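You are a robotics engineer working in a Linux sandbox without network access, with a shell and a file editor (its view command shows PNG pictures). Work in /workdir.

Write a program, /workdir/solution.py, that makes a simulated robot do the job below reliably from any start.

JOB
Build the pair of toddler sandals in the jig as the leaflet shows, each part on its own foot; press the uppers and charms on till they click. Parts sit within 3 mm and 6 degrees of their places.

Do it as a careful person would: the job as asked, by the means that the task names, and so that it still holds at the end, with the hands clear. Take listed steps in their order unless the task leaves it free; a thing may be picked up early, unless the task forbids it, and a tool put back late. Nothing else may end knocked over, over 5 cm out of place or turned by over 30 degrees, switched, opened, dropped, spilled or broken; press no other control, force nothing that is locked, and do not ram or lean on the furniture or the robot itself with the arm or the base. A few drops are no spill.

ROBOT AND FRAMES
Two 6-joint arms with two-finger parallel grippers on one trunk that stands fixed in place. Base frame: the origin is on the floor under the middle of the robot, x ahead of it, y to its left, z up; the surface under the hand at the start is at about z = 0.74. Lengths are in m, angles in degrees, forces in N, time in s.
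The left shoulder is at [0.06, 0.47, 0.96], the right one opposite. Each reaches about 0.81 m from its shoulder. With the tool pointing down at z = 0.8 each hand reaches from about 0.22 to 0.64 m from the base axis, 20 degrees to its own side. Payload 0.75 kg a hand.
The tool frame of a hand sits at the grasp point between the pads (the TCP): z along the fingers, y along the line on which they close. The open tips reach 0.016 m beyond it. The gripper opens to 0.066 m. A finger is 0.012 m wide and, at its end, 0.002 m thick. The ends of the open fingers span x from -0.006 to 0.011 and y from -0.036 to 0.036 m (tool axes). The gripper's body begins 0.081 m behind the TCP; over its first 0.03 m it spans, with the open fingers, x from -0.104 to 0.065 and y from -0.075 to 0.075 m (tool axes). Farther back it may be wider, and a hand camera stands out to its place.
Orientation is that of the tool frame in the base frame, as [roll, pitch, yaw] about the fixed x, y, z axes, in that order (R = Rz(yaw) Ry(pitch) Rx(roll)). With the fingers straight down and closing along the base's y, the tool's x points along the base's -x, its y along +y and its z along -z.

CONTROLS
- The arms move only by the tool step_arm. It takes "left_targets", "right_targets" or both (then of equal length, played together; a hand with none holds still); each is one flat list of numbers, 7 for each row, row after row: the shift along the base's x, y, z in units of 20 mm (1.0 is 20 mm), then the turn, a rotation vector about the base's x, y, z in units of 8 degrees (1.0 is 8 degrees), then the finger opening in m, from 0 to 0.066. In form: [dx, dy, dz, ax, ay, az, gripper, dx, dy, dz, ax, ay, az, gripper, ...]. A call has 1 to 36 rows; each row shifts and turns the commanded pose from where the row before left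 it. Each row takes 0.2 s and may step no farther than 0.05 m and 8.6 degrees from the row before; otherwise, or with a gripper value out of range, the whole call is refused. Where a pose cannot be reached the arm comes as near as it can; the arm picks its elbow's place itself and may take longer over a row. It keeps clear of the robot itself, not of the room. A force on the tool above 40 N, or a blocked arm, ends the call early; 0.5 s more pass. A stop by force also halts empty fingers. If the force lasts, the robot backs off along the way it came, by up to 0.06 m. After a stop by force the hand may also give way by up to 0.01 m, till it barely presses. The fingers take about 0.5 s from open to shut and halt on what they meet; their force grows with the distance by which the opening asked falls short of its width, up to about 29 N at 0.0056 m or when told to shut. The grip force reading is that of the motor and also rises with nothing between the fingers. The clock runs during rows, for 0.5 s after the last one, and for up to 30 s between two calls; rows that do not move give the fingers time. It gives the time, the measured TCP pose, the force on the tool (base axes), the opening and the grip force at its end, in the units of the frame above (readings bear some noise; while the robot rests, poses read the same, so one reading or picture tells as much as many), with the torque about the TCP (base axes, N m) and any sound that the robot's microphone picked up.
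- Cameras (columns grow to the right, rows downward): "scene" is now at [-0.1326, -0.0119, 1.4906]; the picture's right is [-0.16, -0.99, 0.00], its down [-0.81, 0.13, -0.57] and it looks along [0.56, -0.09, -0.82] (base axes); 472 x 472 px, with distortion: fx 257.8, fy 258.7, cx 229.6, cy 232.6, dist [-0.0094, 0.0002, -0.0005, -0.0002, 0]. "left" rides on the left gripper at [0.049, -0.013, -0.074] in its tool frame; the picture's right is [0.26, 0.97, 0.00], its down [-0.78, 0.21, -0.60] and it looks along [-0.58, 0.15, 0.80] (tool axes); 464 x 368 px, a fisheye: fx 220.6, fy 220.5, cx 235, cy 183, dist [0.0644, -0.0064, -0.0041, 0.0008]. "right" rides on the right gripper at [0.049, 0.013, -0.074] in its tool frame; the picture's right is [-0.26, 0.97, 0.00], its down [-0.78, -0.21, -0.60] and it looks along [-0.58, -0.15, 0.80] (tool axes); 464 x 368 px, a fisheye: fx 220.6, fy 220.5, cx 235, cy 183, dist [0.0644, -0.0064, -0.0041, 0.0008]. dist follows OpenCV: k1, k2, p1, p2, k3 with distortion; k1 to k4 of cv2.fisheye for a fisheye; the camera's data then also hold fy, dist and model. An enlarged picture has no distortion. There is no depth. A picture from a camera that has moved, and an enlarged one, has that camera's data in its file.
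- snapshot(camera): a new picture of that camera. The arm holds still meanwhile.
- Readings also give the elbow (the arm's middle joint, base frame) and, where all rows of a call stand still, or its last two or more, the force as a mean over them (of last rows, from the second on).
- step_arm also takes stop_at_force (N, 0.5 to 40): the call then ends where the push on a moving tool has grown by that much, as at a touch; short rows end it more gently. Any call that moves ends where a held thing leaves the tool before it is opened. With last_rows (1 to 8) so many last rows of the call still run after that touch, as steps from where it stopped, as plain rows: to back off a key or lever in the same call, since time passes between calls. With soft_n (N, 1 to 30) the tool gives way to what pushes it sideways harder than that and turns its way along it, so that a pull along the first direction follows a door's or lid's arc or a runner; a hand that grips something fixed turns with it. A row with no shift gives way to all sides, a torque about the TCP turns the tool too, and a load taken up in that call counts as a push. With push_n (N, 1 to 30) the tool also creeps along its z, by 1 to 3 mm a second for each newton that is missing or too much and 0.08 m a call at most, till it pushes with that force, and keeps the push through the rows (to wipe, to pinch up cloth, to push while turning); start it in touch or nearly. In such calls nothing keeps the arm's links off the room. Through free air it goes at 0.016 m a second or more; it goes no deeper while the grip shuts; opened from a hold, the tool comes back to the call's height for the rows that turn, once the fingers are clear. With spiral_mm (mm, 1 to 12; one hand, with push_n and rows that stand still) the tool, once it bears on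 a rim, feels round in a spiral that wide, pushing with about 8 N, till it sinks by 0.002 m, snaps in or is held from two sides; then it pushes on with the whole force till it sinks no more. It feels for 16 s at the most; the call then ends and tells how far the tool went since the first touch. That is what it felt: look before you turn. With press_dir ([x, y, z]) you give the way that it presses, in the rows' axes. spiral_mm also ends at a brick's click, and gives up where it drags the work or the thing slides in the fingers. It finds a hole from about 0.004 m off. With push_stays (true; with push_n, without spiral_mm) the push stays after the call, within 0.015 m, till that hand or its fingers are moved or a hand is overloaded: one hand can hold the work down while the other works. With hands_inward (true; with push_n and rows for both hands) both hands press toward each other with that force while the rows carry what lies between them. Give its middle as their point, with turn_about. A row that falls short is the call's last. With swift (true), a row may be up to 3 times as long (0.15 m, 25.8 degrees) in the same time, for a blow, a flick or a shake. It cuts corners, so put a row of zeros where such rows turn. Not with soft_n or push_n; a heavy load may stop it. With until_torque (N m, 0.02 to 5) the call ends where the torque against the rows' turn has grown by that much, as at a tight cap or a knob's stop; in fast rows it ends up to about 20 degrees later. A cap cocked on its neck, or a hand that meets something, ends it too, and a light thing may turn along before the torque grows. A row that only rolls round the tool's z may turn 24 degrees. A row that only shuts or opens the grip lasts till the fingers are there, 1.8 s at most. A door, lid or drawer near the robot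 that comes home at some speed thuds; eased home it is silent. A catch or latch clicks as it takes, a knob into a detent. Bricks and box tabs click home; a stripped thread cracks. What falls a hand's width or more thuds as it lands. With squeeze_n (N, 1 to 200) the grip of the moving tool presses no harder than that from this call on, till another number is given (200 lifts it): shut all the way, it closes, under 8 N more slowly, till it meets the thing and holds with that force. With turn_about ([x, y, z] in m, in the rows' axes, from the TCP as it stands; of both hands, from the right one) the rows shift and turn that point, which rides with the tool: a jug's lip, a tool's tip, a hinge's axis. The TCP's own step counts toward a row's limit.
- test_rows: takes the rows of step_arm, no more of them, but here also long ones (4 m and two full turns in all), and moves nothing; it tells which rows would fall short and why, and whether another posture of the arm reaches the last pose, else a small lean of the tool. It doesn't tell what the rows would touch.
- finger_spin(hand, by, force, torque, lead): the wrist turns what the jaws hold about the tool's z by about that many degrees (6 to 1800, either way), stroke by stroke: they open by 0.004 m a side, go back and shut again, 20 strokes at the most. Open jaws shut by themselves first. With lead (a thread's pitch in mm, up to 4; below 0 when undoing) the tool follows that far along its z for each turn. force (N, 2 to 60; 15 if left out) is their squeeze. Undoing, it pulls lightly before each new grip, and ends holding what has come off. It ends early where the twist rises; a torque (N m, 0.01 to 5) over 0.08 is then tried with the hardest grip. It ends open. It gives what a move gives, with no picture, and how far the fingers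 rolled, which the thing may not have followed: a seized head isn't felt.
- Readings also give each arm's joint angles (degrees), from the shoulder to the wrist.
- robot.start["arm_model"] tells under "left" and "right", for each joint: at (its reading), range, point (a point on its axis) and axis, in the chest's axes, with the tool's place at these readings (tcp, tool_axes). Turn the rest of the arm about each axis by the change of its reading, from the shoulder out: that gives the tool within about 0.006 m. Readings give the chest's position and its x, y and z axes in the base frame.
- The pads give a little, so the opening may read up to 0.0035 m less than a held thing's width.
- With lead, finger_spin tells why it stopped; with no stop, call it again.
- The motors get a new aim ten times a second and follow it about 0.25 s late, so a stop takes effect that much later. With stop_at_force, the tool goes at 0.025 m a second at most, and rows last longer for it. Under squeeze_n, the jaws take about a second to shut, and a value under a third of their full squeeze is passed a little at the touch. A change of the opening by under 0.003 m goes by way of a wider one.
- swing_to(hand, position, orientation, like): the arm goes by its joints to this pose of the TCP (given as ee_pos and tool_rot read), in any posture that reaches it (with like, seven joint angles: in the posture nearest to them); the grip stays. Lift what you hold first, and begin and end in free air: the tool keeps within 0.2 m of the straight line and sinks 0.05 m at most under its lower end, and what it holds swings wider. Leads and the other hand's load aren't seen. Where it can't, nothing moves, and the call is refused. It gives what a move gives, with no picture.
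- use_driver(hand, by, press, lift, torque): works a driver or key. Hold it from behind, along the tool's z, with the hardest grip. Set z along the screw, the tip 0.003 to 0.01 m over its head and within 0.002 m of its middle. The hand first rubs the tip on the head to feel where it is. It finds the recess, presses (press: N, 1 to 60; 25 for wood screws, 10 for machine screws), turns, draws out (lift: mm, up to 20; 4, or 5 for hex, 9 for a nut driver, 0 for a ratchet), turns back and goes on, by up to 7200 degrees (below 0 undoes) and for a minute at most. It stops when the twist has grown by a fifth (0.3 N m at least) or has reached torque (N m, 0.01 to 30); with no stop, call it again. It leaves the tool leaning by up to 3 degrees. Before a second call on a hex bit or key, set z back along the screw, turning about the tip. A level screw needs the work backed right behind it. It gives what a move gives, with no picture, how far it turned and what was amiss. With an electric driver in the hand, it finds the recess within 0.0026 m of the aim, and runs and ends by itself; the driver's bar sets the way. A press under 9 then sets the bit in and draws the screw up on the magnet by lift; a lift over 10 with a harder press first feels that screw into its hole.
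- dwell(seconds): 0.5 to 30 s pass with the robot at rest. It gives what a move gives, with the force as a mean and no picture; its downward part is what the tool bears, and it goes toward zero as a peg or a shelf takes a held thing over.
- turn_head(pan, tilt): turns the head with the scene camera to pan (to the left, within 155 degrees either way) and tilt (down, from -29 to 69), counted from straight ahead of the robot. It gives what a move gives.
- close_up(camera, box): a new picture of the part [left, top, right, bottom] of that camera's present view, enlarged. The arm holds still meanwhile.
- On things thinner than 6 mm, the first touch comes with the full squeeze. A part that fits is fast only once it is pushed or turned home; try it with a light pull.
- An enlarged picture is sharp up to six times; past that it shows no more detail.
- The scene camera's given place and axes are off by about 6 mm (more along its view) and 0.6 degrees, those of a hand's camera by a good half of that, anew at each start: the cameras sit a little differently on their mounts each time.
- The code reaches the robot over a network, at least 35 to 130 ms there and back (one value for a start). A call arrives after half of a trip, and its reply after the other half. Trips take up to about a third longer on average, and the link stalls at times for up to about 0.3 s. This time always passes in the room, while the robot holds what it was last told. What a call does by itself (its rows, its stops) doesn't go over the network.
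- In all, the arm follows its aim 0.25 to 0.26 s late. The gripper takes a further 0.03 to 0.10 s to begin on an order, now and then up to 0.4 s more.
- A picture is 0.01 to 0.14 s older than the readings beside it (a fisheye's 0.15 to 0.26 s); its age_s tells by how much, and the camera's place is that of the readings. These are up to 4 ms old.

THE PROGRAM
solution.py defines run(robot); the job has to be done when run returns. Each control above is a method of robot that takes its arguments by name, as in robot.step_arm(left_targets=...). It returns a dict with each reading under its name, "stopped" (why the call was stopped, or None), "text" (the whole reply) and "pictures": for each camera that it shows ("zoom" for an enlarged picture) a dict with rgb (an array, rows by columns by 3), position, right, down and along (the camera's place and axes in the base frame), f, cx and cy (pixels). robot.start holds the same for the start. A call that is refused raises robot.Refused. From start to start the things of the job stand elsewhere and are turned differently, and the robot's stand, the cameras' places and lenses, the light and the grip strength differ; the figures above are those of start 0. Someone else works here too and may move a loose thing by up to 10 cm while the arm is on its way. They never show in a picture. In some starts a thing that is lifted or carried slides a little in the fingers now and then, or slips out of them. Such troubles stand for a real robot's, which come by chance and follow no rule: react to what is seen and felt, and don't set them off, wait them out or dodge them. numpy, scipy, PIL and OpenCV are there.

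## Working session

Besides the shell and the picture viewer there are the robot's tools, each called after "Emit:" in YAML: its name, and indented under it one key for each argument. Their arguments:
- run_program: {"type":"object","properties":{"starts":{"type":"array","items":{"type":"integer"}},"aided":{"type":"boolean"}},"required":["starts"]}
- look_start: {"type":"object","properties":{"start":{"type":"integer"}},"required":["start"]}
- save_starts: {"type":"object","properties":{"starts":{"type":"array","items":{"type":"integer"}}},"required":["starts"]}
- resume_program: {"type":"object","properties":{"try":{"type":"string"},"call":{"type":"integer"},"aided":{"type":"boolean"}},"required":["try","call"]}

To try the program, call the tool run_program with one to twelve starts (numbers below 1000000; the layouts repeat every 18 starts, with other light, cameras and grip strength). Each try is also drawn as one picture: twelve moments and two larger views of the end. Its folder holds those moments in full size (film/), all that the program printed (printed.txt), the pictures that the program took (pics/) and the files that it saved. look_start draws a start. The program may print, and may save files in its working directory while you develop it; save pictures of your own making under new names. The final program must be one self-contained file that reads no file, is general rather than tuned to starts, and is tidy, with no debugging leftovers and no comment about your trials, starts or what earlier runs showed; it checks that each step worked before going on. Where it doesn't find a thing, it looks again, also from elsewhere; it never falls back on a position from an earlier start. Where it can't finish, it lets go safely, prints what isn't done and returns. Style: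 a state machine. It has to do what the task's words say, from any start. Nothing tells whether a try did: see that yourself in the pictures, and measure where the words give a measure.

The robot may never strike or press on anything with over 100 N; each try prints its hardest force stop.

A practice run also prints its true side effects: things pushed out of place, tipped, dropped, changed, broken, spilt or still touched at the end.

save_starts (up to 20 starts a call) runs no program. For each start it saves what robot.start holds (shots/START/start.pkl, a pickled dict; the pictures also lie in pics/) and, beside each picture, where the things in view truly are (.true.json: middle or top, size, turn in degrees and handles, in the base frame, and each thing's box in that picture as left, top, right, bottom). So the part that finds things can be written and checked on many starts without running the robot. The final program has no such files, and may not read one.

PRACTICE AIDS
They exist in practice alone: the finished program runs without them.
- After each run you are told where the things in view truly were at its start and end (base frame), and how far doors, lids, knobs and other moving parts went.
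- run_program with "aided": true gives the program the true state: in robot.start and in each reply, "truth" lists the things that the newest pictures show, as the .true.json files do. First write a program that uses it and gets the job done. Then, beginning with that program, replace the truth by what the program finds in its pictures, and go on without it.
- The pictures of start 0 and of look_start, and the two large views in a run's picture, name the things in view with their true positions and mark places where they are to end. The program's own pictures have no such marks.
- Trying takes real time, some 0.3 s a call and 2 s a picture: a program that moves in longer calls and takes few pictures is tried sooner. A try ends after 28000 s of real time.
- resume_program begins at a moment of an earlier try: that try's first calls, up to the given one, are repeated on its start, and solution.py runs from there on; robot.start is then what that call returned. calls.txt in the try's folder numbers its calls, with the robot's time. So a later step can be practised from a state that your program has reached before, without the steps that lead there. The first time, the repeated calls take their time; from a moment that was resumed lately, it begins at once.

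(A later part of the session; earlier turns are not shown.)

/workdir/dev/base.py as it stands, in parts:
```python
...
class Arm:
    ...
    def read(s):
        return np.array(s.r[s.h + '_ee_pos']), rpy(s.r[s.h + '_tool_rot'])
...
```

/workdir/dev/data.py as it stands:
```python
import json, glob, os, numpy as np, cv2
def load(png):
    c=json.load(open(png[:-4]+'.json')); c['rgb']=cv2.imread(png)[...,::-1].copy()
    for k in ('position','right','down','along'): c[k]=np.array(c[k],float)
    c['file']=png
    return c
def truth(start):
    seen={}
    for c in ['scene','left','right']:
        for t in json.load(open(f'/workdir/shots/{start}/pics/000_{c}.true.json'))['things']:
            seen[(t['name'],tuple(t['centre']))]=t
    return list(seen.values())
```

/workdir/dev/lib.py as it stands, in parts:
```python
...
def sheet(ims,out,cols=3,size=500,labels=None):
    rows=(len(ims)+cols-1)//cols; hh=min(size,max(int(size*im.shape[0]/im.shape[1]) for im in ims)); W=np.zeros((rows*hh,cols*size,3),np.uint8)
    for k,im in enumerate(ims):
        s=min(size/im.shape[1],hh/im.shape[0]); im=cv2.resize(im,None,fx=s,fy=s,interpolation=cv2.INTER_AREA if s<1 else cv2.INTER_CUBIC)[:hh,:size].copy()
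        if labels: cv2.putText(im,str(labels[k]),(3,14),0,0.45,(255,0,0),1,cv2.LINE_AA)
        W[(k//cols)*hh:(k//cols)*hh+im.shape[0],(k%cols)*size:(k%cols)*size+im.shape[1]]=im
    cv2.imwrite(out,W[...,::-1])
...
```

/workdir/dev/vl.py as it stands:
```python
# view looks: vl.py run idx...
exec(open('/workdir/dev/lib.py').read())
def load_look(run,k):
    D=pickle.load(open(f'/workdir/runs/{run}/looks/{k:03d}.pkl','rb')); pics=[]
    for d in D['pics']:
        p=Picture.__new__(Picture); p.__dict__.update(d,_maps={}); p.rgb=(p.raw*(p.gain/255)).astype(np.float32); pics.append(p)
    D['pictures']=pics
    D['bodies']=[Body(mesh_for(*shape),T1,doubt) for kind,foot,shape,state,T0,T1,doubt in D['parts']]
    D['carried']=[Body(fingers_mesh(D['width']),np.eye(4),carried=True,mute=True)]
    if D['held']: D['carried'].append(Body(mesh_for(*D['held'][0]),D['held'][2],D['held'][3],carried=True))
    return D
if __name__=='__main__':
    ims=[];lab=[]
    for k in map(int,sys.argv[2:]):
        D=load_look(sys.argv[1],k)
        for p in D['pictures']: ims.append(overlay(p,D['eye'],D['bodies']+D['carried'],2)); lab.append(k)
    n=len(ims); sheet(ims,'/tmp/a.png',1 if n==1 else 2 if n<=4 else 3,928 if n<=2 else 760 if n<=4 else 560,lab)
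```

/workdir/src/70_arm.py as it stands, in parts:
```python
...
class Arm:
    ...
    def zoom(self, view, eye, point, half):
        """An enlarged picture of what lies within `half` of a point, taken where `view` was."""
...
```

Emit:
run_program:
  starts: [0,2,3,9]
  aided: true

```text
start 0: the program ran to its end; ended at 254 s after 172 calls; force stops 0; side effects: none; picture: runs/013_start0/film.png
truly, at the start (base frame, m): left outsole middle [0.469, 0.074, 0.755], turned -89.0 degrees; left midsole middle [0.458, -0.425, 0.744], turned -94.0 degrees; left footbed middle [0.44, 0.287, 0.744], turned -90.0 degrees; heel cushion middle [0.453, 0.195, 0.744], turned 61.0 degrees; ball cushion middle [0.297, -0.048, 0.744], turned -149.0 degrees; right outsole middle [0.365, -0.563, 0.755], turned -19.0 degrees; right midsole middle [0.615, 0.168, 0.744], turned 86.0 degrees; right footbed middle [0.48, -0.295, 0.744], turned -92.0 degrees; heel cushion middle [0.351, -0.284, 0.744], turned -2.0 degrees; ball cushion middle [0.311, 0.011, 0.744], turned 110.0 degrees; left toe cap middle [0.316, -0.428, 0.757], turned -82.0 degrees; clover charm middle [0.264, -0.447, 0.744], turned 156.0 degrees; left instep strap middle [0.371, 0.41, 0.762], turned 98.0 degrees; star charm middle [0.264, 0.147, 0.744], turned -43.0 degrees; left heel cup middle [0.29, -0.292, 0.76], turned 110.0 degrees; right toe cap middle [0.276, 0.229, 0.757], turned 2.0 degrees
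truly, at the end (base frame, m): left outsole middle [0.461, -0.053, 0.765], turned -90.0 degrees; left midsole middle [0.461, -0.054, 0.762], turned -90.0 degrees; left footbed middle [0.44, 0.287, 0.744], turned -90.0 degrees; heel cushion middle [0.453, 0.195, 0.744], turned 61.0 degrees; ball cushion middle [0.297, -0.048, 0.744], turned -149.0 degrees; right outsole middle [0.461, -0.166, 0.765], turned -89.0 degrees; right midsole middle [0.46, -0.167, 0.762], turned -89.0 degrees; right footbed middle [0.48, -0.295, 0.744], turned -92.0 degrees; heel cushion middle [0.351, -0.284, 0.744], turned -2.0 degrees; ball cushion middle [0.311, 0.011, 0.744], turned 110.0 degrees; left toe cap middle [0.316, -0.428, 0.757], turned -82.0 degrees; clover charm middle [0.264, -0.447, 0.744], turned 156.0 degrees; left instep strap middle [0.371, 0.41, 0.762], turned 98.0 degrees; star charm middle [0.264, 0.147, 0.744], turned -43.0 degrees; left heel cup middle [0.29, -0.292, 0.76], turned 110.0 degrees; right toe cap middle [0.276, 0.229, 0.757], turned 2.0 degrees
ne
[148 210s 338r] look#26 left blur 1.9 d [-0.65 -0.01  0.52  0.31  0.08  0.17] Ljig:0.88/64 Routs:0.80/15 Rmids:0.98/250 Lball:0.69/26 Rheel:0.17/23 Rfoot:0.55/44 Lheel:0.89/91 Rhear:0.90/21
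      focus moved [ 1.55 -2.64  0.    0.    0.    0.16] true-est [-9.55  4.64 -0.06] yaw -0.2 tilt 0
[148 210s 338r] INSPECT right midsole [ 1.55 -2.64  0.    0.    0.    0.16] 0.98
[148 210s 338r] CHOOSE right midsole [('right', 12, 0.3, [0.27, -0.17], 49), ('right', 12, 0.3, [0.47, -0.17], 49)]
[148 210s 338r] travel left 15 room 0.069 0 0
[149 216s 342r] travel right 13 room 0.067 0 0
[151 219s 348r] look#27 right blur 3.2 d [ 0.29  0.1   0.16 -0.04 -0.05 -0.09] Ljig:0.84/148 Routs:0.86/35 Rmids:1.00/264 Lball:0.67/21 Rball:0.63/19 Rheel:0.64/25 Rfoot:0.86/36 Lheel:0.92/48 Rhear:0.95/20
      focus moved [ 0.02 -0.14  0.   -0.   -0.    0.11] true-est [-9.57  4.78 -0.06] yaw -0.3 tilt 0
[153 222s 353r] look#28 right blur 1.5 d [ 0.15 -0.2   0.05 -0.14 -0.02 -0.08] Ljig:0.83/103 Rmids:1.00/366 Lball:0.56/25 Rball:0.63/19 Rheel:0.18/11 Lheel:0.58/19 Rhear:0.96/23
      focus moved [-0.05 -0.03 -0.   -0.   -0.    0.01] true-est [-9.52  4.81 -0.06] yaw -0.3 tilt 0
      settle [0.69]
      settle [1.66 0.57]
[156 227s 356r] at grasp [-0.56  0.05  0.1  -0.03  0.14  0.11] [-0.2  0.9 -2.5]
[157 228s 358r] gripped 0.0493 0.04882853113137531 28.6
[158 230s 362r] travel right 7 room 0.031 0 0
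[160 232s 368r] look#29 right blur 2.8 d [-0.18  0.24 -0.4  -0.04  0.07 -0.03] Ljig:0.82/118 Louts:0.96/28 Lmids:0.94/137 Rheel:0.90/20 Rfoot:0.92/78 Lheel:0.87/31 Rflow:0.79/14
      held 0.83/356 moved [ 0.38  0.48  0.28 -0.18 -0.87  0.27] true-est [-10.71   3.47  -0.83] yaw -0.5 tilt 1
[162 236s 375r] look#30 right blur 1.5 d [-0.13 -0.15  0.06  0.03  0.06 -0.05] Ljig:0.85/148 Louts:0.92/37 Lmids:0.86/120 Rheel:0.79/24 Rfoot:0.88/69
      held 0.88/357 moved [ 0.01  0.02  0.03  0.02 -0.04  0.02] true-est [-10.25   3.77  -1.42] yaw -0.2 tilt 0
      settle [0.62 0.92 0.64 0.71 1.05]
[168 245s 388r] lowered [-0.31 -0.42  1.68] [-3.1 -1.7  3.7] None
[171 248s 394r] look#31 right blur 1.2 d [ 0.09 -0.   -0.29 -0.02 -0.02 -0.  ] Ljig:0.86/273 Louts:1.00/37 Routs:0.80/30 Lmids:0.90/126 Rmids:0.96/231 Rheel:0.86/21 Rfoot:0.85/75 Lheel:0.87/31 Rflow:0.77/13
      focus moved [ 0.47 -0.59  1.64  0.08 -0.37  0.12] true-est [-10.74   3.87  -1.19] yaw -0.1 tilt 0
[171 248s 394r] INSPECT right midsole [ 0.47 -0.59  1.64  0.08 -0.37  0.12] 0.96
[171 248s 396r] travel right 10 room 0.083 0.04 0.02

start 2: the program ran to its end; ended at 306 s after 212 calls; force stops 0; side effects: none; picture: runs/013_start2/film.png
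truly, at the start (base frame, m): left outsole middle [0.523, 0.029, 0.755], turned -90.0 degrees; left midsole middle [0.543, -0.455, 0.744], turned -88.0 degrees; left footbed middle [0.577, 0.327, 0.744], turned -163.0 degrees; heel cushion middle [0.353, -0.079, 0.744], turned 97.0 degrees; ball cushion middle [0.318, -0.131, 0.744], turned 154.0 degrees; right outsole middle [0.618, -0.603, 0.755], turned -170.0 degrees; right midsole middle [0.56, 0.134, 0.744], turned -105.0 degrees; right footbed middle [0.536, -0.353, 0.744], turned -87.0 degrees; heel cushion middle [0.385, -0.491, 0.744], turned 172.0 degrees; ball cushion middle [0.342, -0.235, 0.744], turned 20.0 degrees; left toe cap middle [0.315, -0.376, 0.757], turned -164.0 degrees; clover charm middle [0.296, -0.461, 0.744], turned -50.0 degrees; left instep strap middle [0.298, 0.061, 0.762], turned -94.0 degrees; star charm middle [0.421, 0.224, 0.744], turned 5.0 degrees; left heel cup middle [0.404, -0.371, 0.76], turned 20.0 degrees; right toe cap middle [0.383, 0.136, 0.757], turned -78.0 degrees
truly, at the end (base frame, m): left outsole middle [0.511, -0.104, 0.765], turned -90.0 degrees; left midsole middle [0.511, -0.104, 0.762], turned -90.0 degrees; left footbed middle [0.577, 0.327, 0.744], turned -163.0 degrees; heel cushion middle [0.353, -0.079, 0.744], turned 97.0 degrees; ball cushion middle [0.54, -0.217, 0.754], turned -90.0 degrees; right outsole middle [0.536, -0.603, 0.755], turned -175.0 degrees; right midsole middle [0.51, -0.216, 0.754], turned -90.0 degrees; right footbed middle [0.536, -0.353, 0.744], turned -87.0 degrees; heel cushion middle [0.385, -0.491, 0.744], turned 172.0 degrees; ball cushion middle [0.339, -0.236, 0.744], turned 18.0 degrees; left toe cap middle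 [0.315, -0.376, 0.757], turned -164.0 degrees; clover charm middle [0.296, -0.461, 0.744], turned -50.0 degrees; left instep strap middle [0.298, 0.061, 0.762], turned -94.0 degrees; star charm middle [0.421, 0.224, 0.744], turned 5.0 degrees; left heel cup middle [0.404, -0.371, 0.76], turned 20.0 degrees; right toe cap middle [0.383, 0.136, 0.757], turned -78.0 degrees
0
      settle [1.14 3.55 1.17 0.53]
[184 265s 411r] lowered [0.59 0.67 0.47] [-1.3 -1.7  2. ] None
[188 268s 419r] look#36 right blur 1.2 d [-0.41 -0.09  0.63 -0.03 -0.05  0.03] Ljig:0.81/241 Louts:0.72/92 Routs:0.00/34 Lmids:0.83/533 Rmids:1.00/96 Lball:0.00/196 Lheel:0.50/16 Rfoot:0.00/17 Rhear:0.86/14
      focus moved [0. 0. 0. 0. 0. 0.] true-est [-223.81  -28.24  -19.92] yaw 63.4 tilt 0
[188 268s 419r] INSPECT left ball cushion [0. 0. 0. 0. 0. 0.] 0.0
[188 268s 420r] CHOOSE right ball cushion [('right', 22, 0.2, [0.32, -0.13], 26), ('right', 22, 0.2, [0.54, -0.22], 26)]
[188 268s 420r] travel right 9 room 0.045 0 0.02
[191 273s 427r] look#37 right blur 2.9 d [-0.24  0.51 -0.36  0.19  0.25 -0.04] Ljig:0.75/177 Routs:0.00/50 Rmids:0.77/115 Rball:0.42/219 Lheel:0.71/24 Rheel:0.89/64 Rhear:0.94/17
      focus moved [ -0.22   0.91   0.     0.    -0.   -18.37] true-est [-2.63  1.39 -0.05] yaw 16.4 tilt 0
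[194 276s 434r] look#38 right blur 2.0 d [-0.22 -0.01  0.85  0.24 -0.21  0.  ] Ljig:0.45/153 Routs:0.00/27 Rmids:0.68/38 Rball:0.46/219 Lheel:0.47/34 Rhear:0.89/18
      focus moved [ 0.38 -0.05  0.    0.    0.   14.73] true-est [-2.38  1.1  -0.05] yaw 1.7 tilt 0
      settle [0.76]
      settle [0.98]
[196 281s 437r] at grasp [ 0.9  -0.41 -0.1  -0.01  0.31 -0.08] [ 0.3 -0.8  0.9]
[197 282s 438r] gripped 0.0264 0.0264726167946436 33.2
[198 284s 440r] travel right 10 room 0.039 0 0.02
[201 287s 450r] look#39 right blur 2.6 d [-0.12  0.1  -0.54 -0.03  0.02 -0.03] Ljig:0.77/318 Louts:0.78/37 Routs:0.00/63 Lmids:1.00/80 Rmids:0.86/380 Lball:0.00/23 Rfoot:0.92/119
      held 0.37/191 moved [-0.07  0.13  1.07 -1.61  0.14  0.05] true-est [-3.5  -0.77 -3.51] yaw 0.6 tilt 1
[204 291s 459r] look#40 right blur 1.6 d [ 0.26  0.16 -0.31  0.    0.08 -0.02] Ljig:0.71/293 Louts:0.81/43 Routs:0.00/130 Lmids:1.00/96 Rmids:0.79/375 Lball:0.00/19 Rfoot:0.61/88
      held 0.35/182 moved [ 0.12 -0.23  0.67 -0.41  0.16 -0.21] true-est [-3.11 -0.38 -4.47] yaw 0.5 tilt 1
      settle [0.76 0.48]
[207 297s 464r] lowered [ 1.15 -0.65 -0.02] [-0.8 -1.2  1.9] None
[211 300s 472r] look#41 right blur 1.3 d [-0.14 -0.03  0.35  0.05 -0.09  0.02] Ljig:0.79/258 Louts:0.81/27 Routs:0.00/96 Lmids:1.00/71 Rmids:0.86/523 Lball:0.00/18 Rball:0.84/196 Rfoot:0.87/117
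      focus moved [ 0.93  0.63  0.92 -0.84 -2.03  2.08] true-est [-3.06 -0.88 -8.73] yaw -2.7 tilt 0
[211 300s 472r] INSPECT right ball cushion [ 0.93  0.63  0.92 -0.84 -2.03  2.08] 0.84
[211 300s 473r] travel right 10 room 0.065 0 0

start 3: the program ran to its end; ended at 226 s after 155 calls; force stops 0; side effects: none; picture: runs/013_start3/film.png
truly, at the start (base frame, m): left outsole middle [0.526, 0.121, 0.755], turned -96.0 degrees; left midsole middle [0.535, -0.332, 0.744], turned -88.0 degrees; left footbed middle [0.568, 0.361, 0.744], turned 176.0 degrees; heel cushion middle [0.345, -0.022, 0.744], turned 101.0 degrees; ball cushion middle [0.351, 0.039, 0.744], turned -179.0 degrees; right outsole middle [0.608, -0.463, 0.755], turned -67.0 degrees; right midsole middle [0.522, 0.228, 0.744], turned -93.0 degrees; right footbed middle [0.533, -0.249, 0.744], turned -91.0 degrees; heel cushion middle [0.304, -0.111, 0.744], turned -126.0 degrees; ball cushion middle [0.308, 0.114, 0.744], turned -113.0 degrees; left toe cap middle [0.342, -0.444, 0.757], turned -167.0 degrees; clover charm middle [0.36, -0.09, 0.744], turned -134.0 degrees; left instep strap middle [0.328, 0.451, 0.762], turned 125.0 degrees; star charm middle [0.288, -0.043, 0.744], turned -147.0 degrees; left heel cup middle [0.39, -0.274, 0.76], turned 179.0 degrees; right toe cap middle [0.38, 0.22, 0.757], turned -94.0 degrees
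truly, at the end (base frame, m): left outsole middle [0.509, -0.004, 0.765], turned -90.0 degrees; left midsole middle [0.509, -0.005, 0.762], turned -90.0 degrees; left footbed middle [0.568, 0.361, 0.744], turned 176.0 degrees; heel cushion middle [0.345, -0.022, 0.744], turned 101.0 degrees; ball cushion middle [0.351, 0.039, 0.744], turned -179.0 degrees; right outsole middle [0.51, -0.116, 0.765], turned -90.0 degrees; right midsole middle [0.514, -0.127, 0.784], turned -102.0 degrees; right footbed middle [0.533, -0.249, 0.744], turned -91.0 degrees; heel cushion middle [0.304, -0.111, 0.744], turned -126.0 degrees; ball cushion middle [0.308, 0.114, 0.744], turned -113.0 degrees; left toe cap middle [0.342, -0.444, 0.757], turned -167.0 degrees; clover charm middle [0.36, -0.09, 0.744], turned -134.0 degrees; left instep strap middle [0.328, 0.451, 0.762], turned 125.0 degrees; star charm middle [0.288, -0.043, 0.744], turned -147.0 degrees; left heel cup middle [0.39, -0.274, 0.76], turned 179.0 degrees; right toe cap middle [0.38, 0.22, 0.757], turned -94.0 degrees
#22 left blur 1.9 d [-0.05 -0.14 -0.16  0.04  0.    0.  ] Ljig:0.96/54 Rmids:0.97/247 Lball:0.58/24 Rball:0.26/27 Lfoot:0.70/40 Rtoe :0.83/23 Rheel:0.46/100
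      focus moved [ 0.12  0.36 -0.   -0.    0.    0.1 ] true-est [-1.12 -0.36 -0.06] yaw -0.1 tilt 0
[133 183s 303r] INSPECT right midsole [ 0.12  0.36 -0.   -0.    0.    0.1 ] 0.97
[133 183s 305r] CHOOSE right midsole [('right', 36, 5.8, [0.46, 0.15], 50), ('right', 36, 4.3, [0.51, -0.12], 50)]
[133 183s 305r] travel left 11 room 0.072 0 0
[134 188s 309r] travel right 13 room 0.059 0 0
[136 192s 315r] look#23 right blur 3.4 d [-0.49 -0.09  1.26  0.03 -0.22  0.13] Ljig:0.75/142 Louts:0.97/38 Lmids:1.00/88 Rmids:1.00/225 Rball:0.53/19 Rheel:0.50/18 Rtoe :0.84/69 Rheel:0.79/39
      focus moved [ 0.64 -2.63  0.    0.    0.   -0.15] true-est [-1.77  2.27 -0.06] yaw 0.0 tilt 0
[138 195s 319r] look#24 right blur 1.6 d [ 0.01 -0.15  0.06 -0.03 -0.03  0.03] Ljig:0.58/118 Louts:0.84/37 Lmids:0.69/96 Rmids:1.00/283 Rtoe :0.83/81 Rheel:0.56/82
      focus moved [-0.07 -0.11  0.   -0.    0.   -0.06] true-est [-1.7   2.37 -0.06] yaw 0.1 tilt 0
      settle [0.87]
[139 197s 321r] at grasp [-0.38  0.66  0.75 -0.2   0.22  0.2 ] [-3.5 -4.4  2.1]
[140 198s 323r] gripped 0.0483 0.05018959689135852 30.7
[141 200s 326r] travel right 15 room 0.032 0.15 0.1
[143 204s 335r] look#25 right blur 3.0 d [ 0.39 -0.37 -0.43  0.04  0.23 -0.13] Ljig:0.82/200 Louts:0.88/41 Lmids:1.00/87 Lheel:0.57/21 Rheel:0.42/19 Rfoot:0.62/112 Lheel:0.67/45 Lclov:0.83/23 Lstar:0.61/18
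      held 0.10/279 moved [ 0.59  0.83 -2.18 -2.89 -0.19  2.36] true-est [ 3.91 -9.86  0.79] yaw -13.0 tilt 1
[145 207s 342r] look#26 right blur 1.7 d [ 0.03  0.2   0.41  0.07 -0.08  0.06] Ljig:0.79/238 Louts:0.92/51 Lmids:0.99/104 Lheel:0.26/23 Rheel:0.48/23 Rfoot:0.81/101 Lheel:0.38/37 Lclov:0.75/28
      held 0.07/267 moved [ 1.09  1.63 -1.14  1.21  0.55 -0.66] true-est [ 1.94 -8.2   2.21] yaw -12.4 tilt 3
      settle [2.11 0.98 0.84 0.78 0.55]
[151 216s 355r] lowered [ 2.43  1.81 18.17] [-10.2  -9.6  21.5] None
[154 220s 361r] look#27 right blur 1.4 d [-0.21 -0.02  0.    0.01 -0.02 -0.01] Ljig:0.73/269 Louts:0.79/34 Routs:0.24/29 Lmids:1.00/73 Rmids:0.04/180 Rball:0.52/21 Lheel:0.65/20 Rheel:0.39/18 Rfoot:0.85/119 Lheel:0.56/34 Lclov:1.00/21 Lstar:0.65/20
      focus moved [-0.42  0.71  0.38  0.04 -0.   -0.59] true-est [ 3.11 -7.79 22.41] yaw -11.3 tilt 0
[154 220s 361r] INSPECT right midsole [0. 0. 0. 0. 0. 0.] 0.04
[154 220s 363r] travel right 13 room 0.087 0 0

start 9: the program ran to its end; ended at 232 s after 154 calls; force stops 0; side effects: none; picture: runs/013_start9/film.png
truly, at the start (base frame, m): left outsole middle [0.53, 0.225, 0.755], turned -88.0 degrees; left midsole middle [0.582, -0.263, 0.744], turned -78.0 degrees; left footbed middle [0.527, 0.453, 0.744], turned -29.0 degrees; heel cushion middle [0.369, -0.005, 0.744], turned 81.0 degrees; ball cushion middle [0.294, -0.233, 0.744], turned 6.0 degrees; right outsole middle [0.613, -0.417, 0.755], turned 14.0 degrees; right midsole middle [0.56, 0.312, 0.744], turned -90.0 degrees; right footbed middle [0.53, -0.145, 0.744], turned -92.0 degrees; heel cushion middle [0.337, -0.306, 0.744], turned -37.0 degrees; ball cushion middle [0.294, -0.185, 0.744], turned 78.0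 degrees; left toe cap middle [0.416, -0.451, 0.757], turned 32.0 degrees; clover charm middle [0.415, -0.128, 0.744], turned 40.0 degrees; left instep strap middle [0.345, 0.237, 0.762], turned -3.0 degrees; star charm middle [0.431, 0.345, 0.744], turned 84.0 degrees; left heel cup middle [0.346, -0.083, 0.76], turned -2.0 degrees; right toe cap middle [0.319, 0.417, 0.757], turned 172.0 degrees
truly, at the end (base frame, m): left outsole middle [0.511, 0.096, 0.765], turned -90.0 degrees; left midsole middle [0.511, 0.097, 0.762], turned -89.0 degrees; left footbed middle [0.527, 0.453, 0.744], turned -29.0 degrees; heel cushion middle [0.369, -0.005, 0.744], turned 81.0 degrees; ball cushion middle [0.294, -0.233, 0.744], turned 6.0 degrees; right outsole middle [0.511, -0.017, 0.765], turned -90.0 degrees; right midsole middle [0.511, -0.017, 0.762], turned -90.0 degrees; right footbed middle [0.53, -0.145, 0.744], turned -92.0 degrees; heel cushion middle [0.337, -0.306, 0.744], turned -37.0 degrees; ball cushion middle [0.294, -0.185, 0.744], turned 78.0 degrees; left toe cap middle [0.416, -0.451, 0.757], turned 32.0 degrees; clover charm middle [0.415, -0.128, 0.744], turned 40.0 degrees; left instep strap middle [0.345, 0.237, 0.762], turned -3.0 degrees; star charm middle [0.431, 0.345, 0.744], turned 84.0 degrees; left heel cup middle [0.346, -0.083, 0.76], turned -2.0 degrees; right toe cap middle [0.319, 0.417, 0.757], turned 172.0 degrees
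06  0.02  0.01] true-est [ 3.28 -1.04 -1.13] yaw 0.2 tilt 0
      settle [0.72 0.34]
[130 191s 305r] lowered [ 0.79 -2.25 20.34] [-10.8   9.3  22.9] None
[133 194s 312r] look#22 left blur 1.3 d [-0.22 -0.04  0.26 -0.02 -0.01 -0.01] Ljig:0.84/257 Louts:0.84/32 Routs:0.97/114 Lmids:0.96/226 Rmids:1.00/24 Lheel:0.00/15 Rfoot:0.46/82 Rheel:0.69/74 Rhear:1.00/23
      focus moved [ 0.32  0.14  1.76 -0.02 -0.17  0.43] true-est [ 3.39 -0.26 -1.44] yaw 0.4 tilt 0
[133 194s 312r] INSPECT left midsole [ 0.32  0.14  1.76 -0.02 -0.17  0.43] 0.96
[133 194s 312r] CHOOSE right midsole [('left', 42, 2.5, [0.56, 0.31], 48), ('left', 42, 1.0, [0.51, -0.02], 48)]
[133 194s 312r] travel left 8 room 0.048 0 0
[135 198s 319r] look#23 left blur 4.3 d [-0.4   0.72  0.8  -0.21  0.07 -0.07] Ljig:0.50/86 Louts:0.66/41 Lmids:1.00/64 Rmids:1.00/257 Lfoot:0.52/33 Lstar:0.72/29 Rflow:0.04/23
      focus moved [-1.23  0.01  0.   -0.   -0.   -0.22] true-est [ 3.08 -0.17 -0.06] yaw 0.1 tilt 0
[137 201s 323r] look#24 left blur 2.7 d [0.27 0.01 0.31 0.23 0.12 0.21] Ljig:0.42/59 Rmids:0.88/353 Lfoot:0.48/27 Lstar:0.56/36
      focus moved [-0.39  0.1  -0.   -0.   -0.    0.02] true-est [ 2.99 -0.56 -0.06] yaw 0.0 tilt 0
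      settle [0.67]
[138 203s 325r] at grasp [-0.82 -0.2   0.27  0.23  0.11  0.11] [-2.5  1.   2.9]
[139 205s 327r] gripped 0.0479 0.0478767279572056 33.4
[140 206s 330r] travel left 9 room 0.058 0.09 0.04
[142 209s 338r] look#25 left blur 3.0 d [ 0.45  0.28 -0.46  0.11  0.17 -0.1 ] Ljig:0.95/171 Louts:0.93/56 Lmids:0.97/129 Lheel:0.67/24 Rfoot:0.67/95 Lheel:0.47/77 Rhear:0.86/14
      held 0.86/344 moved [-0.18 -0.03 -0.18  0.16 -0.27  0.13] true-est [ 4.22 -1.14 -1.52] yaw -0.3 tilt 0
[144 213s 345r] look#26 left blur 1.4 d [0.03 0.34 0.02 0.05 0.01 0.05] Ljig:0.72/248 Louts:0.96/71 Lmids:0.98/156 Lheel:0.68/28 Rfoot:0.73/124 Lheel:0.47/45
      held 0.77/347 moved [-0.01 -0.09  0.1  -0.11  0.1   0.03] true-est [ 4.05 -0.89 -1.23] yaw -0.1 tilt 1
      settle [2.39 1.42 0.82 0.61 0.57]
[150 222s 358r] lowered [-0.1  -0.61  2.6 ] [-2.6  3.3  2.5] None
[153 226s 364r] look#27 left blur 1.1 d [-0.55  0.16  0.13  0.02  0.01  0.07] Ljig:0.90/317 Louts:0.89/54 Routs:0.94/31 Lmids:0.98/120 Rmids:0.93/227 Lheel:0.67/24 Rfoot:0.77/97 Lheel:0.49/74 Rhear:0.79/14
      focus moved [ 0.26  0.32  1.94 -0.02 -0.29 -0.22] true-est [ 4.04  0.3  -1.96] yaw 0.2 tilt 0
[153 226s 364r] INSPECT right midsole [ 0.26  0.32  1.94 -0.02 -0.29 -0.22] 0.93
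[153 226s 366r] travel left 13 room 0.059 0 0
```

```bash
cd /workdir; grep -n -A32 'CHOOSE left ball' runs/013_start2/printed.txt | cut -c1-220 | head -40; python3 dev/vl.py 013_start2 32 33 34 39
```

```text
130:[162 233s 367r] CHOOSE left ball cushion [('right', 22, 0.2, [0.35, -0.24], 26), ('right', 22, 0.2, [0.54, -0.1], 26)]
131-[162 233s 368r] travel right 8 room 0.043 0 0.02
132-[165 237s 376r] look#32 right blur 3.1 d [ 0.05  0.19  2.22  0.78 -0.22  0.16] Ljig:0.86/179 Routs:0.00/30 Rmids:0.50/82 Lball:0.48/215 Rball:0.62/16 Lheel:0.15/20 Rfoot:0.64/108 Lheel:0.56/43 Rhear:1.00/15
133-      focus moved [ 0.2  -0.38  0.   -0.    0.   -4.81] true-est [-3.68  0.82 -0.05] yaw 27.8 tilt 0
134-[168 241s 383r] look#33 right blur 1.5 d [-0.26 -0.63  0.38  0.07 -0.1  -0.01] Ljig:0.56/145 Routs:0.00/30 Rmids:0.70/47 Lball:0.68/222 Rball:0.23/13 Lheel:0.04/23 Rfoot:0.53/32 Lheel:0.44/34
135-      focus moved [ 0.07 -0.49  0.    0.    0.   11.13] true-est [-3.68  1.32 -0.05] yaw 16.7 tilt 0
136-      settle [1.34 0.64]
137-      settle [1.14]
138-[171 246s 387r] at grasp [-0.16  0.15 -1.73  0.19 -0.09 -0.1 ] [-0.1  0.9  2.4]
139-[172 248s 388r] gripped 0.0 0.0264726167946436 25.7
140-[173 249s 389r] travel right 8 room 0.029 0 0
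141-[176 252s 397r] look#34 right blur 2.6 d [ 0.16 -0.37 -0.33 -0.12 -0.23 -0.07] Ljig:0.78/281 Louts:0.72/40 Routs:0.00/39 Lmids:0.93/262 Rmids:0.94/156 Lheel:0.31/13 Rfoot:0.13/31
142-      held 0.00/119 moved [0. 0. 0. 0. 0. 0.] true-est [-223.88  -30.47  -88.28] yaw 63.7 tilt 0
143-[179 256s 405r] look#35 right blur 1.4 d [ 0.04  0.39 -0.22  0.02  0.13 -0.02] Ljig:0.67/230 Louts:0.61/69 Routs:0.00/59 Lmids:0.75/326 Rmids:0.96/227 Lheel:0.33/18
144-      held 0.00/121 moved [0. 0. 0. 0. 0. 0.] true-est [-225.22  -30.    -33.55] yaw 63.3 tilt 0
145-      settle [1.14 3.55 1.17 0.53]
146-[184 265s 411r] lowered [0.59 0.67 0.47] [-1.3 -1.7  2. ] None
147-[188 268s 419r] look#36 right blur 1.2 d [-0.41 -0.09  0.63 -0.03 -0.05  0.03] Ljig:0.81/241 Louts:0.72/92 Routs:0.00/34 Lmids:0.83/533 Rmids:1.00/96 Lball:0.00/196 Lheel:0.50/16 Rfoot:0.00/17 Rhear:0.86/14
148-      focus moved [0. 0. 0. 0. 0. 0.] true-est [-223.81  -28.24  -19.92] yaw 63.4 tilt 0
149-[188 268s 419r] INSPECT left ball cushion [0. 0. 0. 0. 0. 0.] 0.0
150-[188 268s 420r] CHOOSE right ball cushion [('right', 22, 0.2, [0.32, -0.13], 26), ('right', 22, 0.2, [0.54, -0.22], 26)]
151-[188 268s 420r] travel right 9 room 0.045 0 0.02
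152-[191 273s 427r] look#37 right blur 2.9 d [-0.24  0.51 -0.36  0.19  0.25 -0.04] Ljig:0.75/177 Routs:0.00/50 Rmids:0.77/115 Rball:0.42/219 Lheel:0.71/24 Rheel:0.89/64 Rhear:0.94/17
153-      focus moved [ -0.22   0.91   0.     0.    -0.   -18.37] true-est [-2.63  1.39 -0.05] yaw 16.4 tilt 0
154-[194 276s 434r] look#38 right blur 2.0 d [-0.22 -0.01  0.85  0.24 -0.21  0.  ] Ljig:0.45/153 Routs:0.00/27 Rmids:0.68/38 Rball:0.46/219 Lheel:0.47/34 Rhear:0.89/18
155-      focus moved [ 0.38 -0.05  0.    0.    0.   14.73] true-est [-2.38  1.1  -0.05] yaw 1.7 tilt 0
156-      settle [0.76]
157-      settle [0.98]
158-[196 281s 437r] at grasp [ 0.9  -0.41 -0.1  -0.01  0.31 -0.08] [ 0.3 -0.8  0.9]
159-[197 282s 438r] gripped 0.0264 0.0264726167946436 33.2
160-[198 284s 440r] travel right 10 room 0.039 0 0.02
161-[201 287s 450r] look#39 right blur 2.6 d [-0.12  0.1  -0.54 -0.03  0.02 -0.03] Ljig:0.77/318 Louts:0.78/37 Routs:0.00/63 Lmids:1.00/80 Rmids:0.86/380 Lball:0.00/23 Rfoot:0.92/119
162-      held 0.37/191 moved [-0.07  0.13  1.07 -1.61  0.14  0.05] true-est [-3.5  -0.77 -3.51] yaw 0.6 tilt 1
```

View /tmp/a.png

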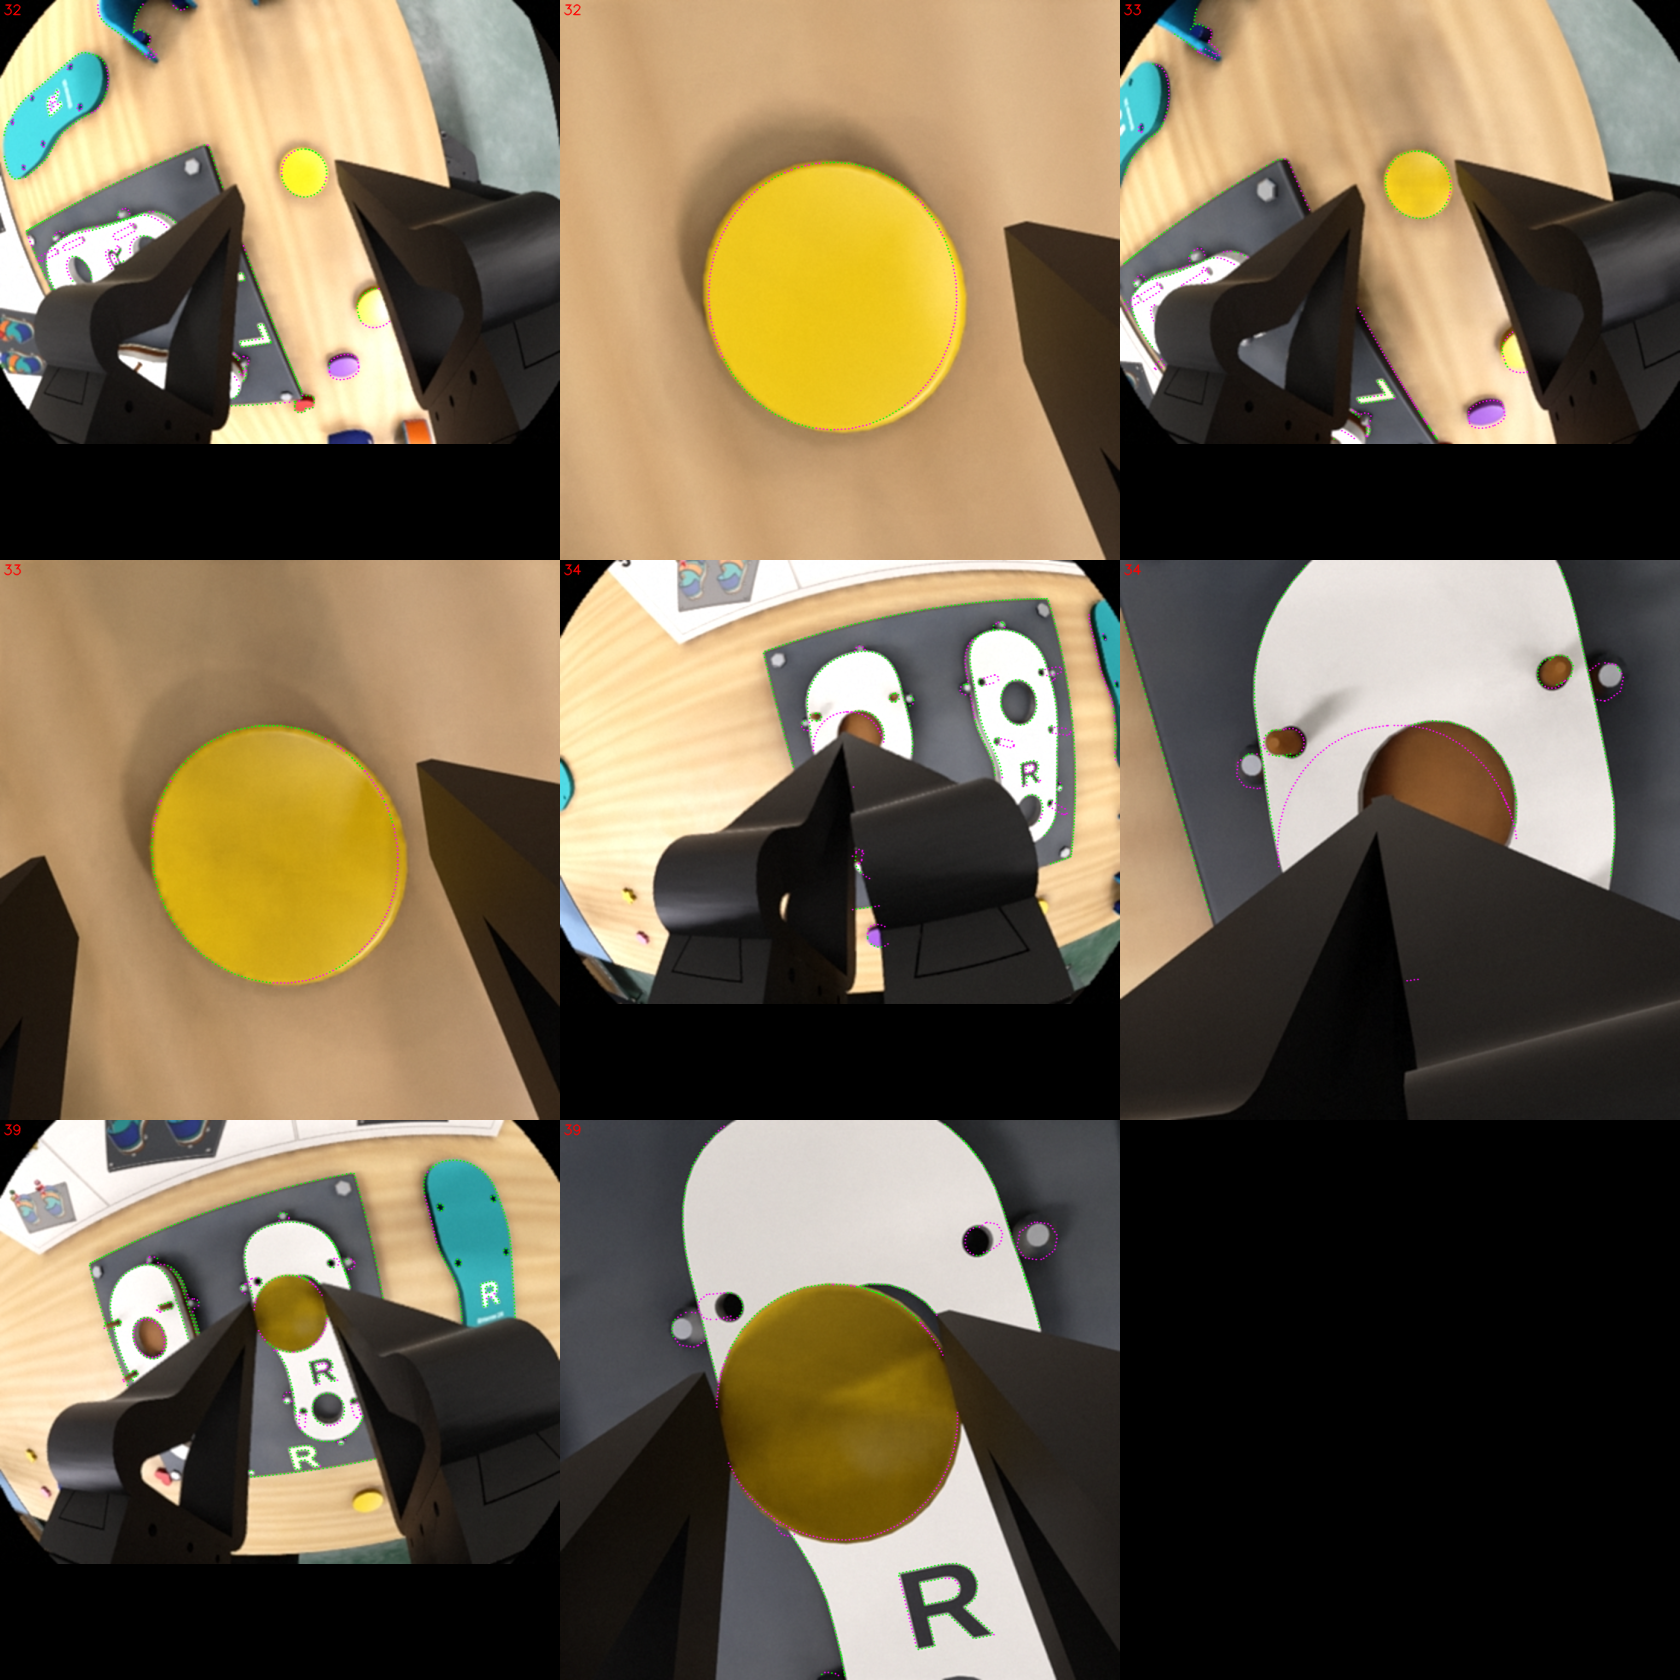

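```bash
cd /workdir; cat dev/bundle.py | head -90; python3 - <<'E'
exec(open('dev/lib.py').read())
fs=sorted(glob.glob('runs/007_start0/pics/*zoom.png'))+sorted(glob.glob('runs/006_start0/pics/*zoom.png'))[:14]
sheet([cv2.imread(f)[...,::-1] for f in fs],'/tmp/a.png',8,200,[f[5:8]+f[-13:-9] for f in fs])
for s in (0,5):
  for t in truth(s): print(t['name'],t['size'],end='; ')
  print()
E
```

```text
exec(open('/workdir/dev/lib.py').read())
JIGS={}
def jig_guess(start):
    T={t['name']:t['centre'] for t in truth(start)}
    return T
def bodies_for(start,jig=None,loose=1.0):
    B=[]
    for t in truth(start):
        k,T=true_pose(t); b=Body(mesh_of(*k),T,spread(0.35*loose,0.01,0.01,0.35*loose)); b.key=k; b.t=t; B.append(b)
    if jig is not None:
        b=Body(mesh_of('jig'),jig,spread(3,0.01,0.01,1)); b.key=('jig','L'); b.t=None; B.append(b)
    return B
def extra(B,kind,foot,x,y,yaw):
    b=Body(mesh_of(kind,foot),flat(x,y,0.74,yaw),spread(3,0.01,0.01,10)); b.key=(kind,foot); b.t=None; B.append(b); return b
def make_views():
    V=[]
    J0=flat(0.457,-0.110,0.74,-90)
    B=bodies_for(0,J0)
    V.append(dict(pics=[Picture(load(f)) for f in sorted(glob.glob('runs/002_start0/pics/*zoom.png'))[-3:]],eye=np.eye(4),doubt=spread(10,10,1,1),B=B,name='scene0'))
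    for s in range(9):
        V.append(dict(pics=[Picture(load(f)) for f in sorted(glob.glob(f'runs/003_start{s}/pics/*zoom.png'))],eye=np.eye(4),doubt=spread(10,10,1,1),B=bodies_for(s,J0 if s==0 else None),name=f'scene{s}'))
    files=sorted(glob.glob('runs/005_start0/pics/*zoom.png'))[:-1]+sorted(glob.glob('runs/006_start0/pics/*zoom.png'))[:-1]+sorted(glob.glob('runs/004_start0/pics/0[1-9]*right.png'))
    for f in files:
        if '005_start0/pics/030' in f or '005_start0/pics/064' in f: continue
        p=Picture(load(f)); eye=p.stated; p.mount=np.eye(4)
        B=bodies_for(0,J0)
        extra(B,'flower','L',0.4215,0.0095,1.4+0); extra(B,'heart','L',0.3145,-0.147,125.8+90)
        V.append(dict(pics=[p],eye=eye,doubt=spread(10,10,2.5,2.5),B=B,name=f[5:8]+f[-14:-4],hand=True))
    for v in V:
        ps=v['pics']
        v['B']=[b for b in v['B'] if any(p.shows(p.project(apply(b.in_camera(p,v['eye']),b.mesh.middle)),-120 if b.key[0] in('jig','outsole','midsole','footbed') else -40) and apply(b.in_camera(p,v['eye']),b.mesh.middle)[2]>0.03 for p in ps)]
    return V
def refit(v,first=False):
    for b in v['B']:
        b.mesh=mesh_of(*b.key)
        if b.t is not None: b.prior=true_pose(b.t)[1]
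    if first:
        if v.get('hand'):
            v['eye']=aim(v['pics'][0],v['eye'],v['B'],120 if not v['pics'][0].fisheye else 30)
            v['eye'],_=fit(v['pics'],v['eye'],v['doubt'],v['B'],(24,16,10,6,4))
        else: v['eye'],_=fit(v['pics'],v['eye'],v['doubt'],v['B'],(16,10,6,4))
    v['eye'],_=fit(v['pics'],v['eye'],v['doubt'],v['B'],(5,3))
def shape_jac(keys,free):
    J={}
    base={k:mesh_of(*k,fresh=True).vertices for k in keys}
    dep={'outline':['jig','outsole','midsole','footbed'],'pegs':['outsole','midsole','footbed','toe cap','strap','heel cup']}
    for k in keys: J[k]=np.zeros((len(base[k]),3,len(free)),np.float32)
    for n,(name,i) in enumerate(free):
        S[name][i]+=0.01
        for k in keys:
            if name=='outline' and k[0] not in dep[name]: continue
            if name.startswith(('toe cap','strap','heel cup')) and not name.startswith(k[0]): continue
            if name in CHARMS and name!=k[0]: continue
            m=build(*k)
            J[k][:,:,n]=(m.vertices-base[k])/0.01
        S[name][i]-=0.01
    return J
def step(V,free,reach=4,damp=1.0,prior=None):
    keys=sorted({b.key for v in V for b in v['B']}); J=shape_jac(keys,free); n=len(free)
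    H=np.eye(n)*damp; g=np.zeros(n); tot=[]
    if prior: prior(H,g,free)
    for v in V:
        B=v['B']; eye=v['eye']
        for b in B: b.mesh=mesh_of(*b.key)
        doubts=np.concatenate([v['doubt']]+[b.doubt for b in B]); m=len(doubts)
        off=np.concatenate([np.zeros(6)]+[untwist(inverse(b.prior)@b.T) for b in B])
        A=np.zeros((m+n,m+n)); r=np.zeros(m+n); A[:m,:m]=np.eye(m)*10; r[:m]=-off/doubts*10
        for p in v['pics']:
            e=Edges(p,eye,B,3)
            if not len(e.owner): continue
            e.locate(eye,B); e.search(reach); miss,slope=e.misses(),e.slopes()
            rows=np.zeros((len(miss),len(B)+1,6)); gg=slope@p.mount[:3,:3].T
            rows[:,0]=-np.c_[gg,np.cross(apply(p.mount,e.point),gg)]
            gg=np.einsum('ni,nij->nj',slope,e.poses[:,:3,:3]); rows[np.arange(len(miss)),e.owner+1]=np.c_[gg,np.cross(e.local,gg)]
            sh=np.zeros((len(miss),n))
            for k,b in enumerate(B):
                s=e.owner==k
                if s.any(): sh[s]=np.einsum('ni,nip->np',gg[s],J[b.key][e.ends[s,0]]*(1-e.share[s,:,None])+J[b.key][e.ends[s,1]]*e.share[s,:,None])
            X=np.c_[rows.reshape(len(miss),-1)*doubts,sh]; w=e.weight/(1+(miss/(reach/4))**2)
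            A+=X.T@(X*w[:,None]); r+=X.T@(miss*w); tot.append(np.abs(miss[e.weight>0.15]))
        K=np.linalg.solve(A[:m,:m],np.c_[A[:m,m:],r[:m]])
        H+=A[m:,m:]-A[m:,:m]@K[:,:-1]; g+=r[m:]-A[m:,:m]@K[:,-1]
    d=np.linalg.solve(H,g)
    for (name,i),x in zip(free,d): S[name][i]+=np.clip(x,-1.5,1.5)
    _M.clear(); tot=np.concatenate(tot)
    print('median miss',np.median(tot).round(3),'n',len(tot),'max step',np.abs(d).max().round(2),free[np.abs(d).argmax()],flush=True)
def save(): json.dump({k:np.round(v,3).tolist() for k,v in S.items()},open('/workdir/src/params.json','w'))
left outsole [0.063, 0.159, 0.03]; left midsole [0.063, 0.159, 0.008]; left footbed [0.063, 0.159, 0.008]; heel cushion [0.022, 0.026, 0.008]; ball cushion [0.027, 0.029, 0.008]; right outsole [0.063, 0.159, 0.03]; right midsole [0.063, 0.159, 0.008]; right footbed [0.063, 0.159, 0.008]; heel cushion [0.022, 0.026, 0.008]; ball cushion [0.027, 0.029, 0.008]; left toe cap [0.062, 0.04, 0.034]; clover charm [0.019, 0.019, 0.008]; left instep strap [0.062, 0.024, 0.045]; star charm [0.022, 0.021, 0.008]; left heel cup [0.051, 0.052, 0.04]; right toe cap [0.062, 0.04, 0.034]; 
left outsole [0.063, 0.159, 0.03]; left midsole [0.063, 0.159, 0.008]; left footbed [0.063, 0.159, 0.008]; heel cushion [0.022, 0.026, 0.008]; ball cushion [0.027, 0.029, 0.008]; right outsole [0.063, 0.159, 0.03]; right midsole [0.063, 0.159, 0.008]; right footbed [0.063, 0.159, 0.008]; heel cushion [0.022, 0.026, 0.008]; ball cushion [0.027, 0.029, 0.008]; left toe cap [0.062, 0.04, 0.034]; clover charm [0.019, 0.019, 0.008]; left instep strap [0.062, 0.024, 0.045]; star charm [0.022, 0.021, 0.008]; left heel cup [0.051, 0.052, 0.04]; right toe cap [0.062, 0.04, 0.034]; 
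```

View /tmp/a.png

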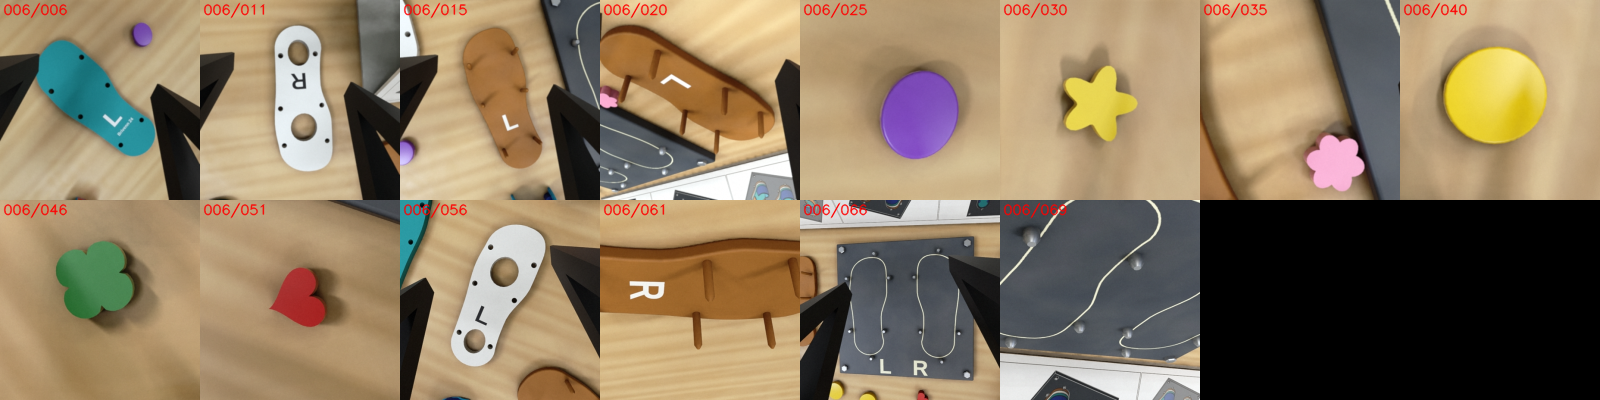

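```bash
cd /workdir; python3 - <<'E'
exec(open('dev/vl.py').read().split("if __name__")[0])
ims=[cv2.imread(f'runs/006_start0/pics/{n}_zoom.png')[...,::-1] for n in ('025','040')]
print(ims[0].shape)
ims=[ims[0][120:400,140:420],ims[1][80:360,80:360]]
for k in (36,37,40,41):
    D=load_look('013_start2',k); ims.append(D['pictures'][1].raw)
sheet(ims,'/tmp/a.png',3,520)
E
```

```text
(464, 464, 3)
```

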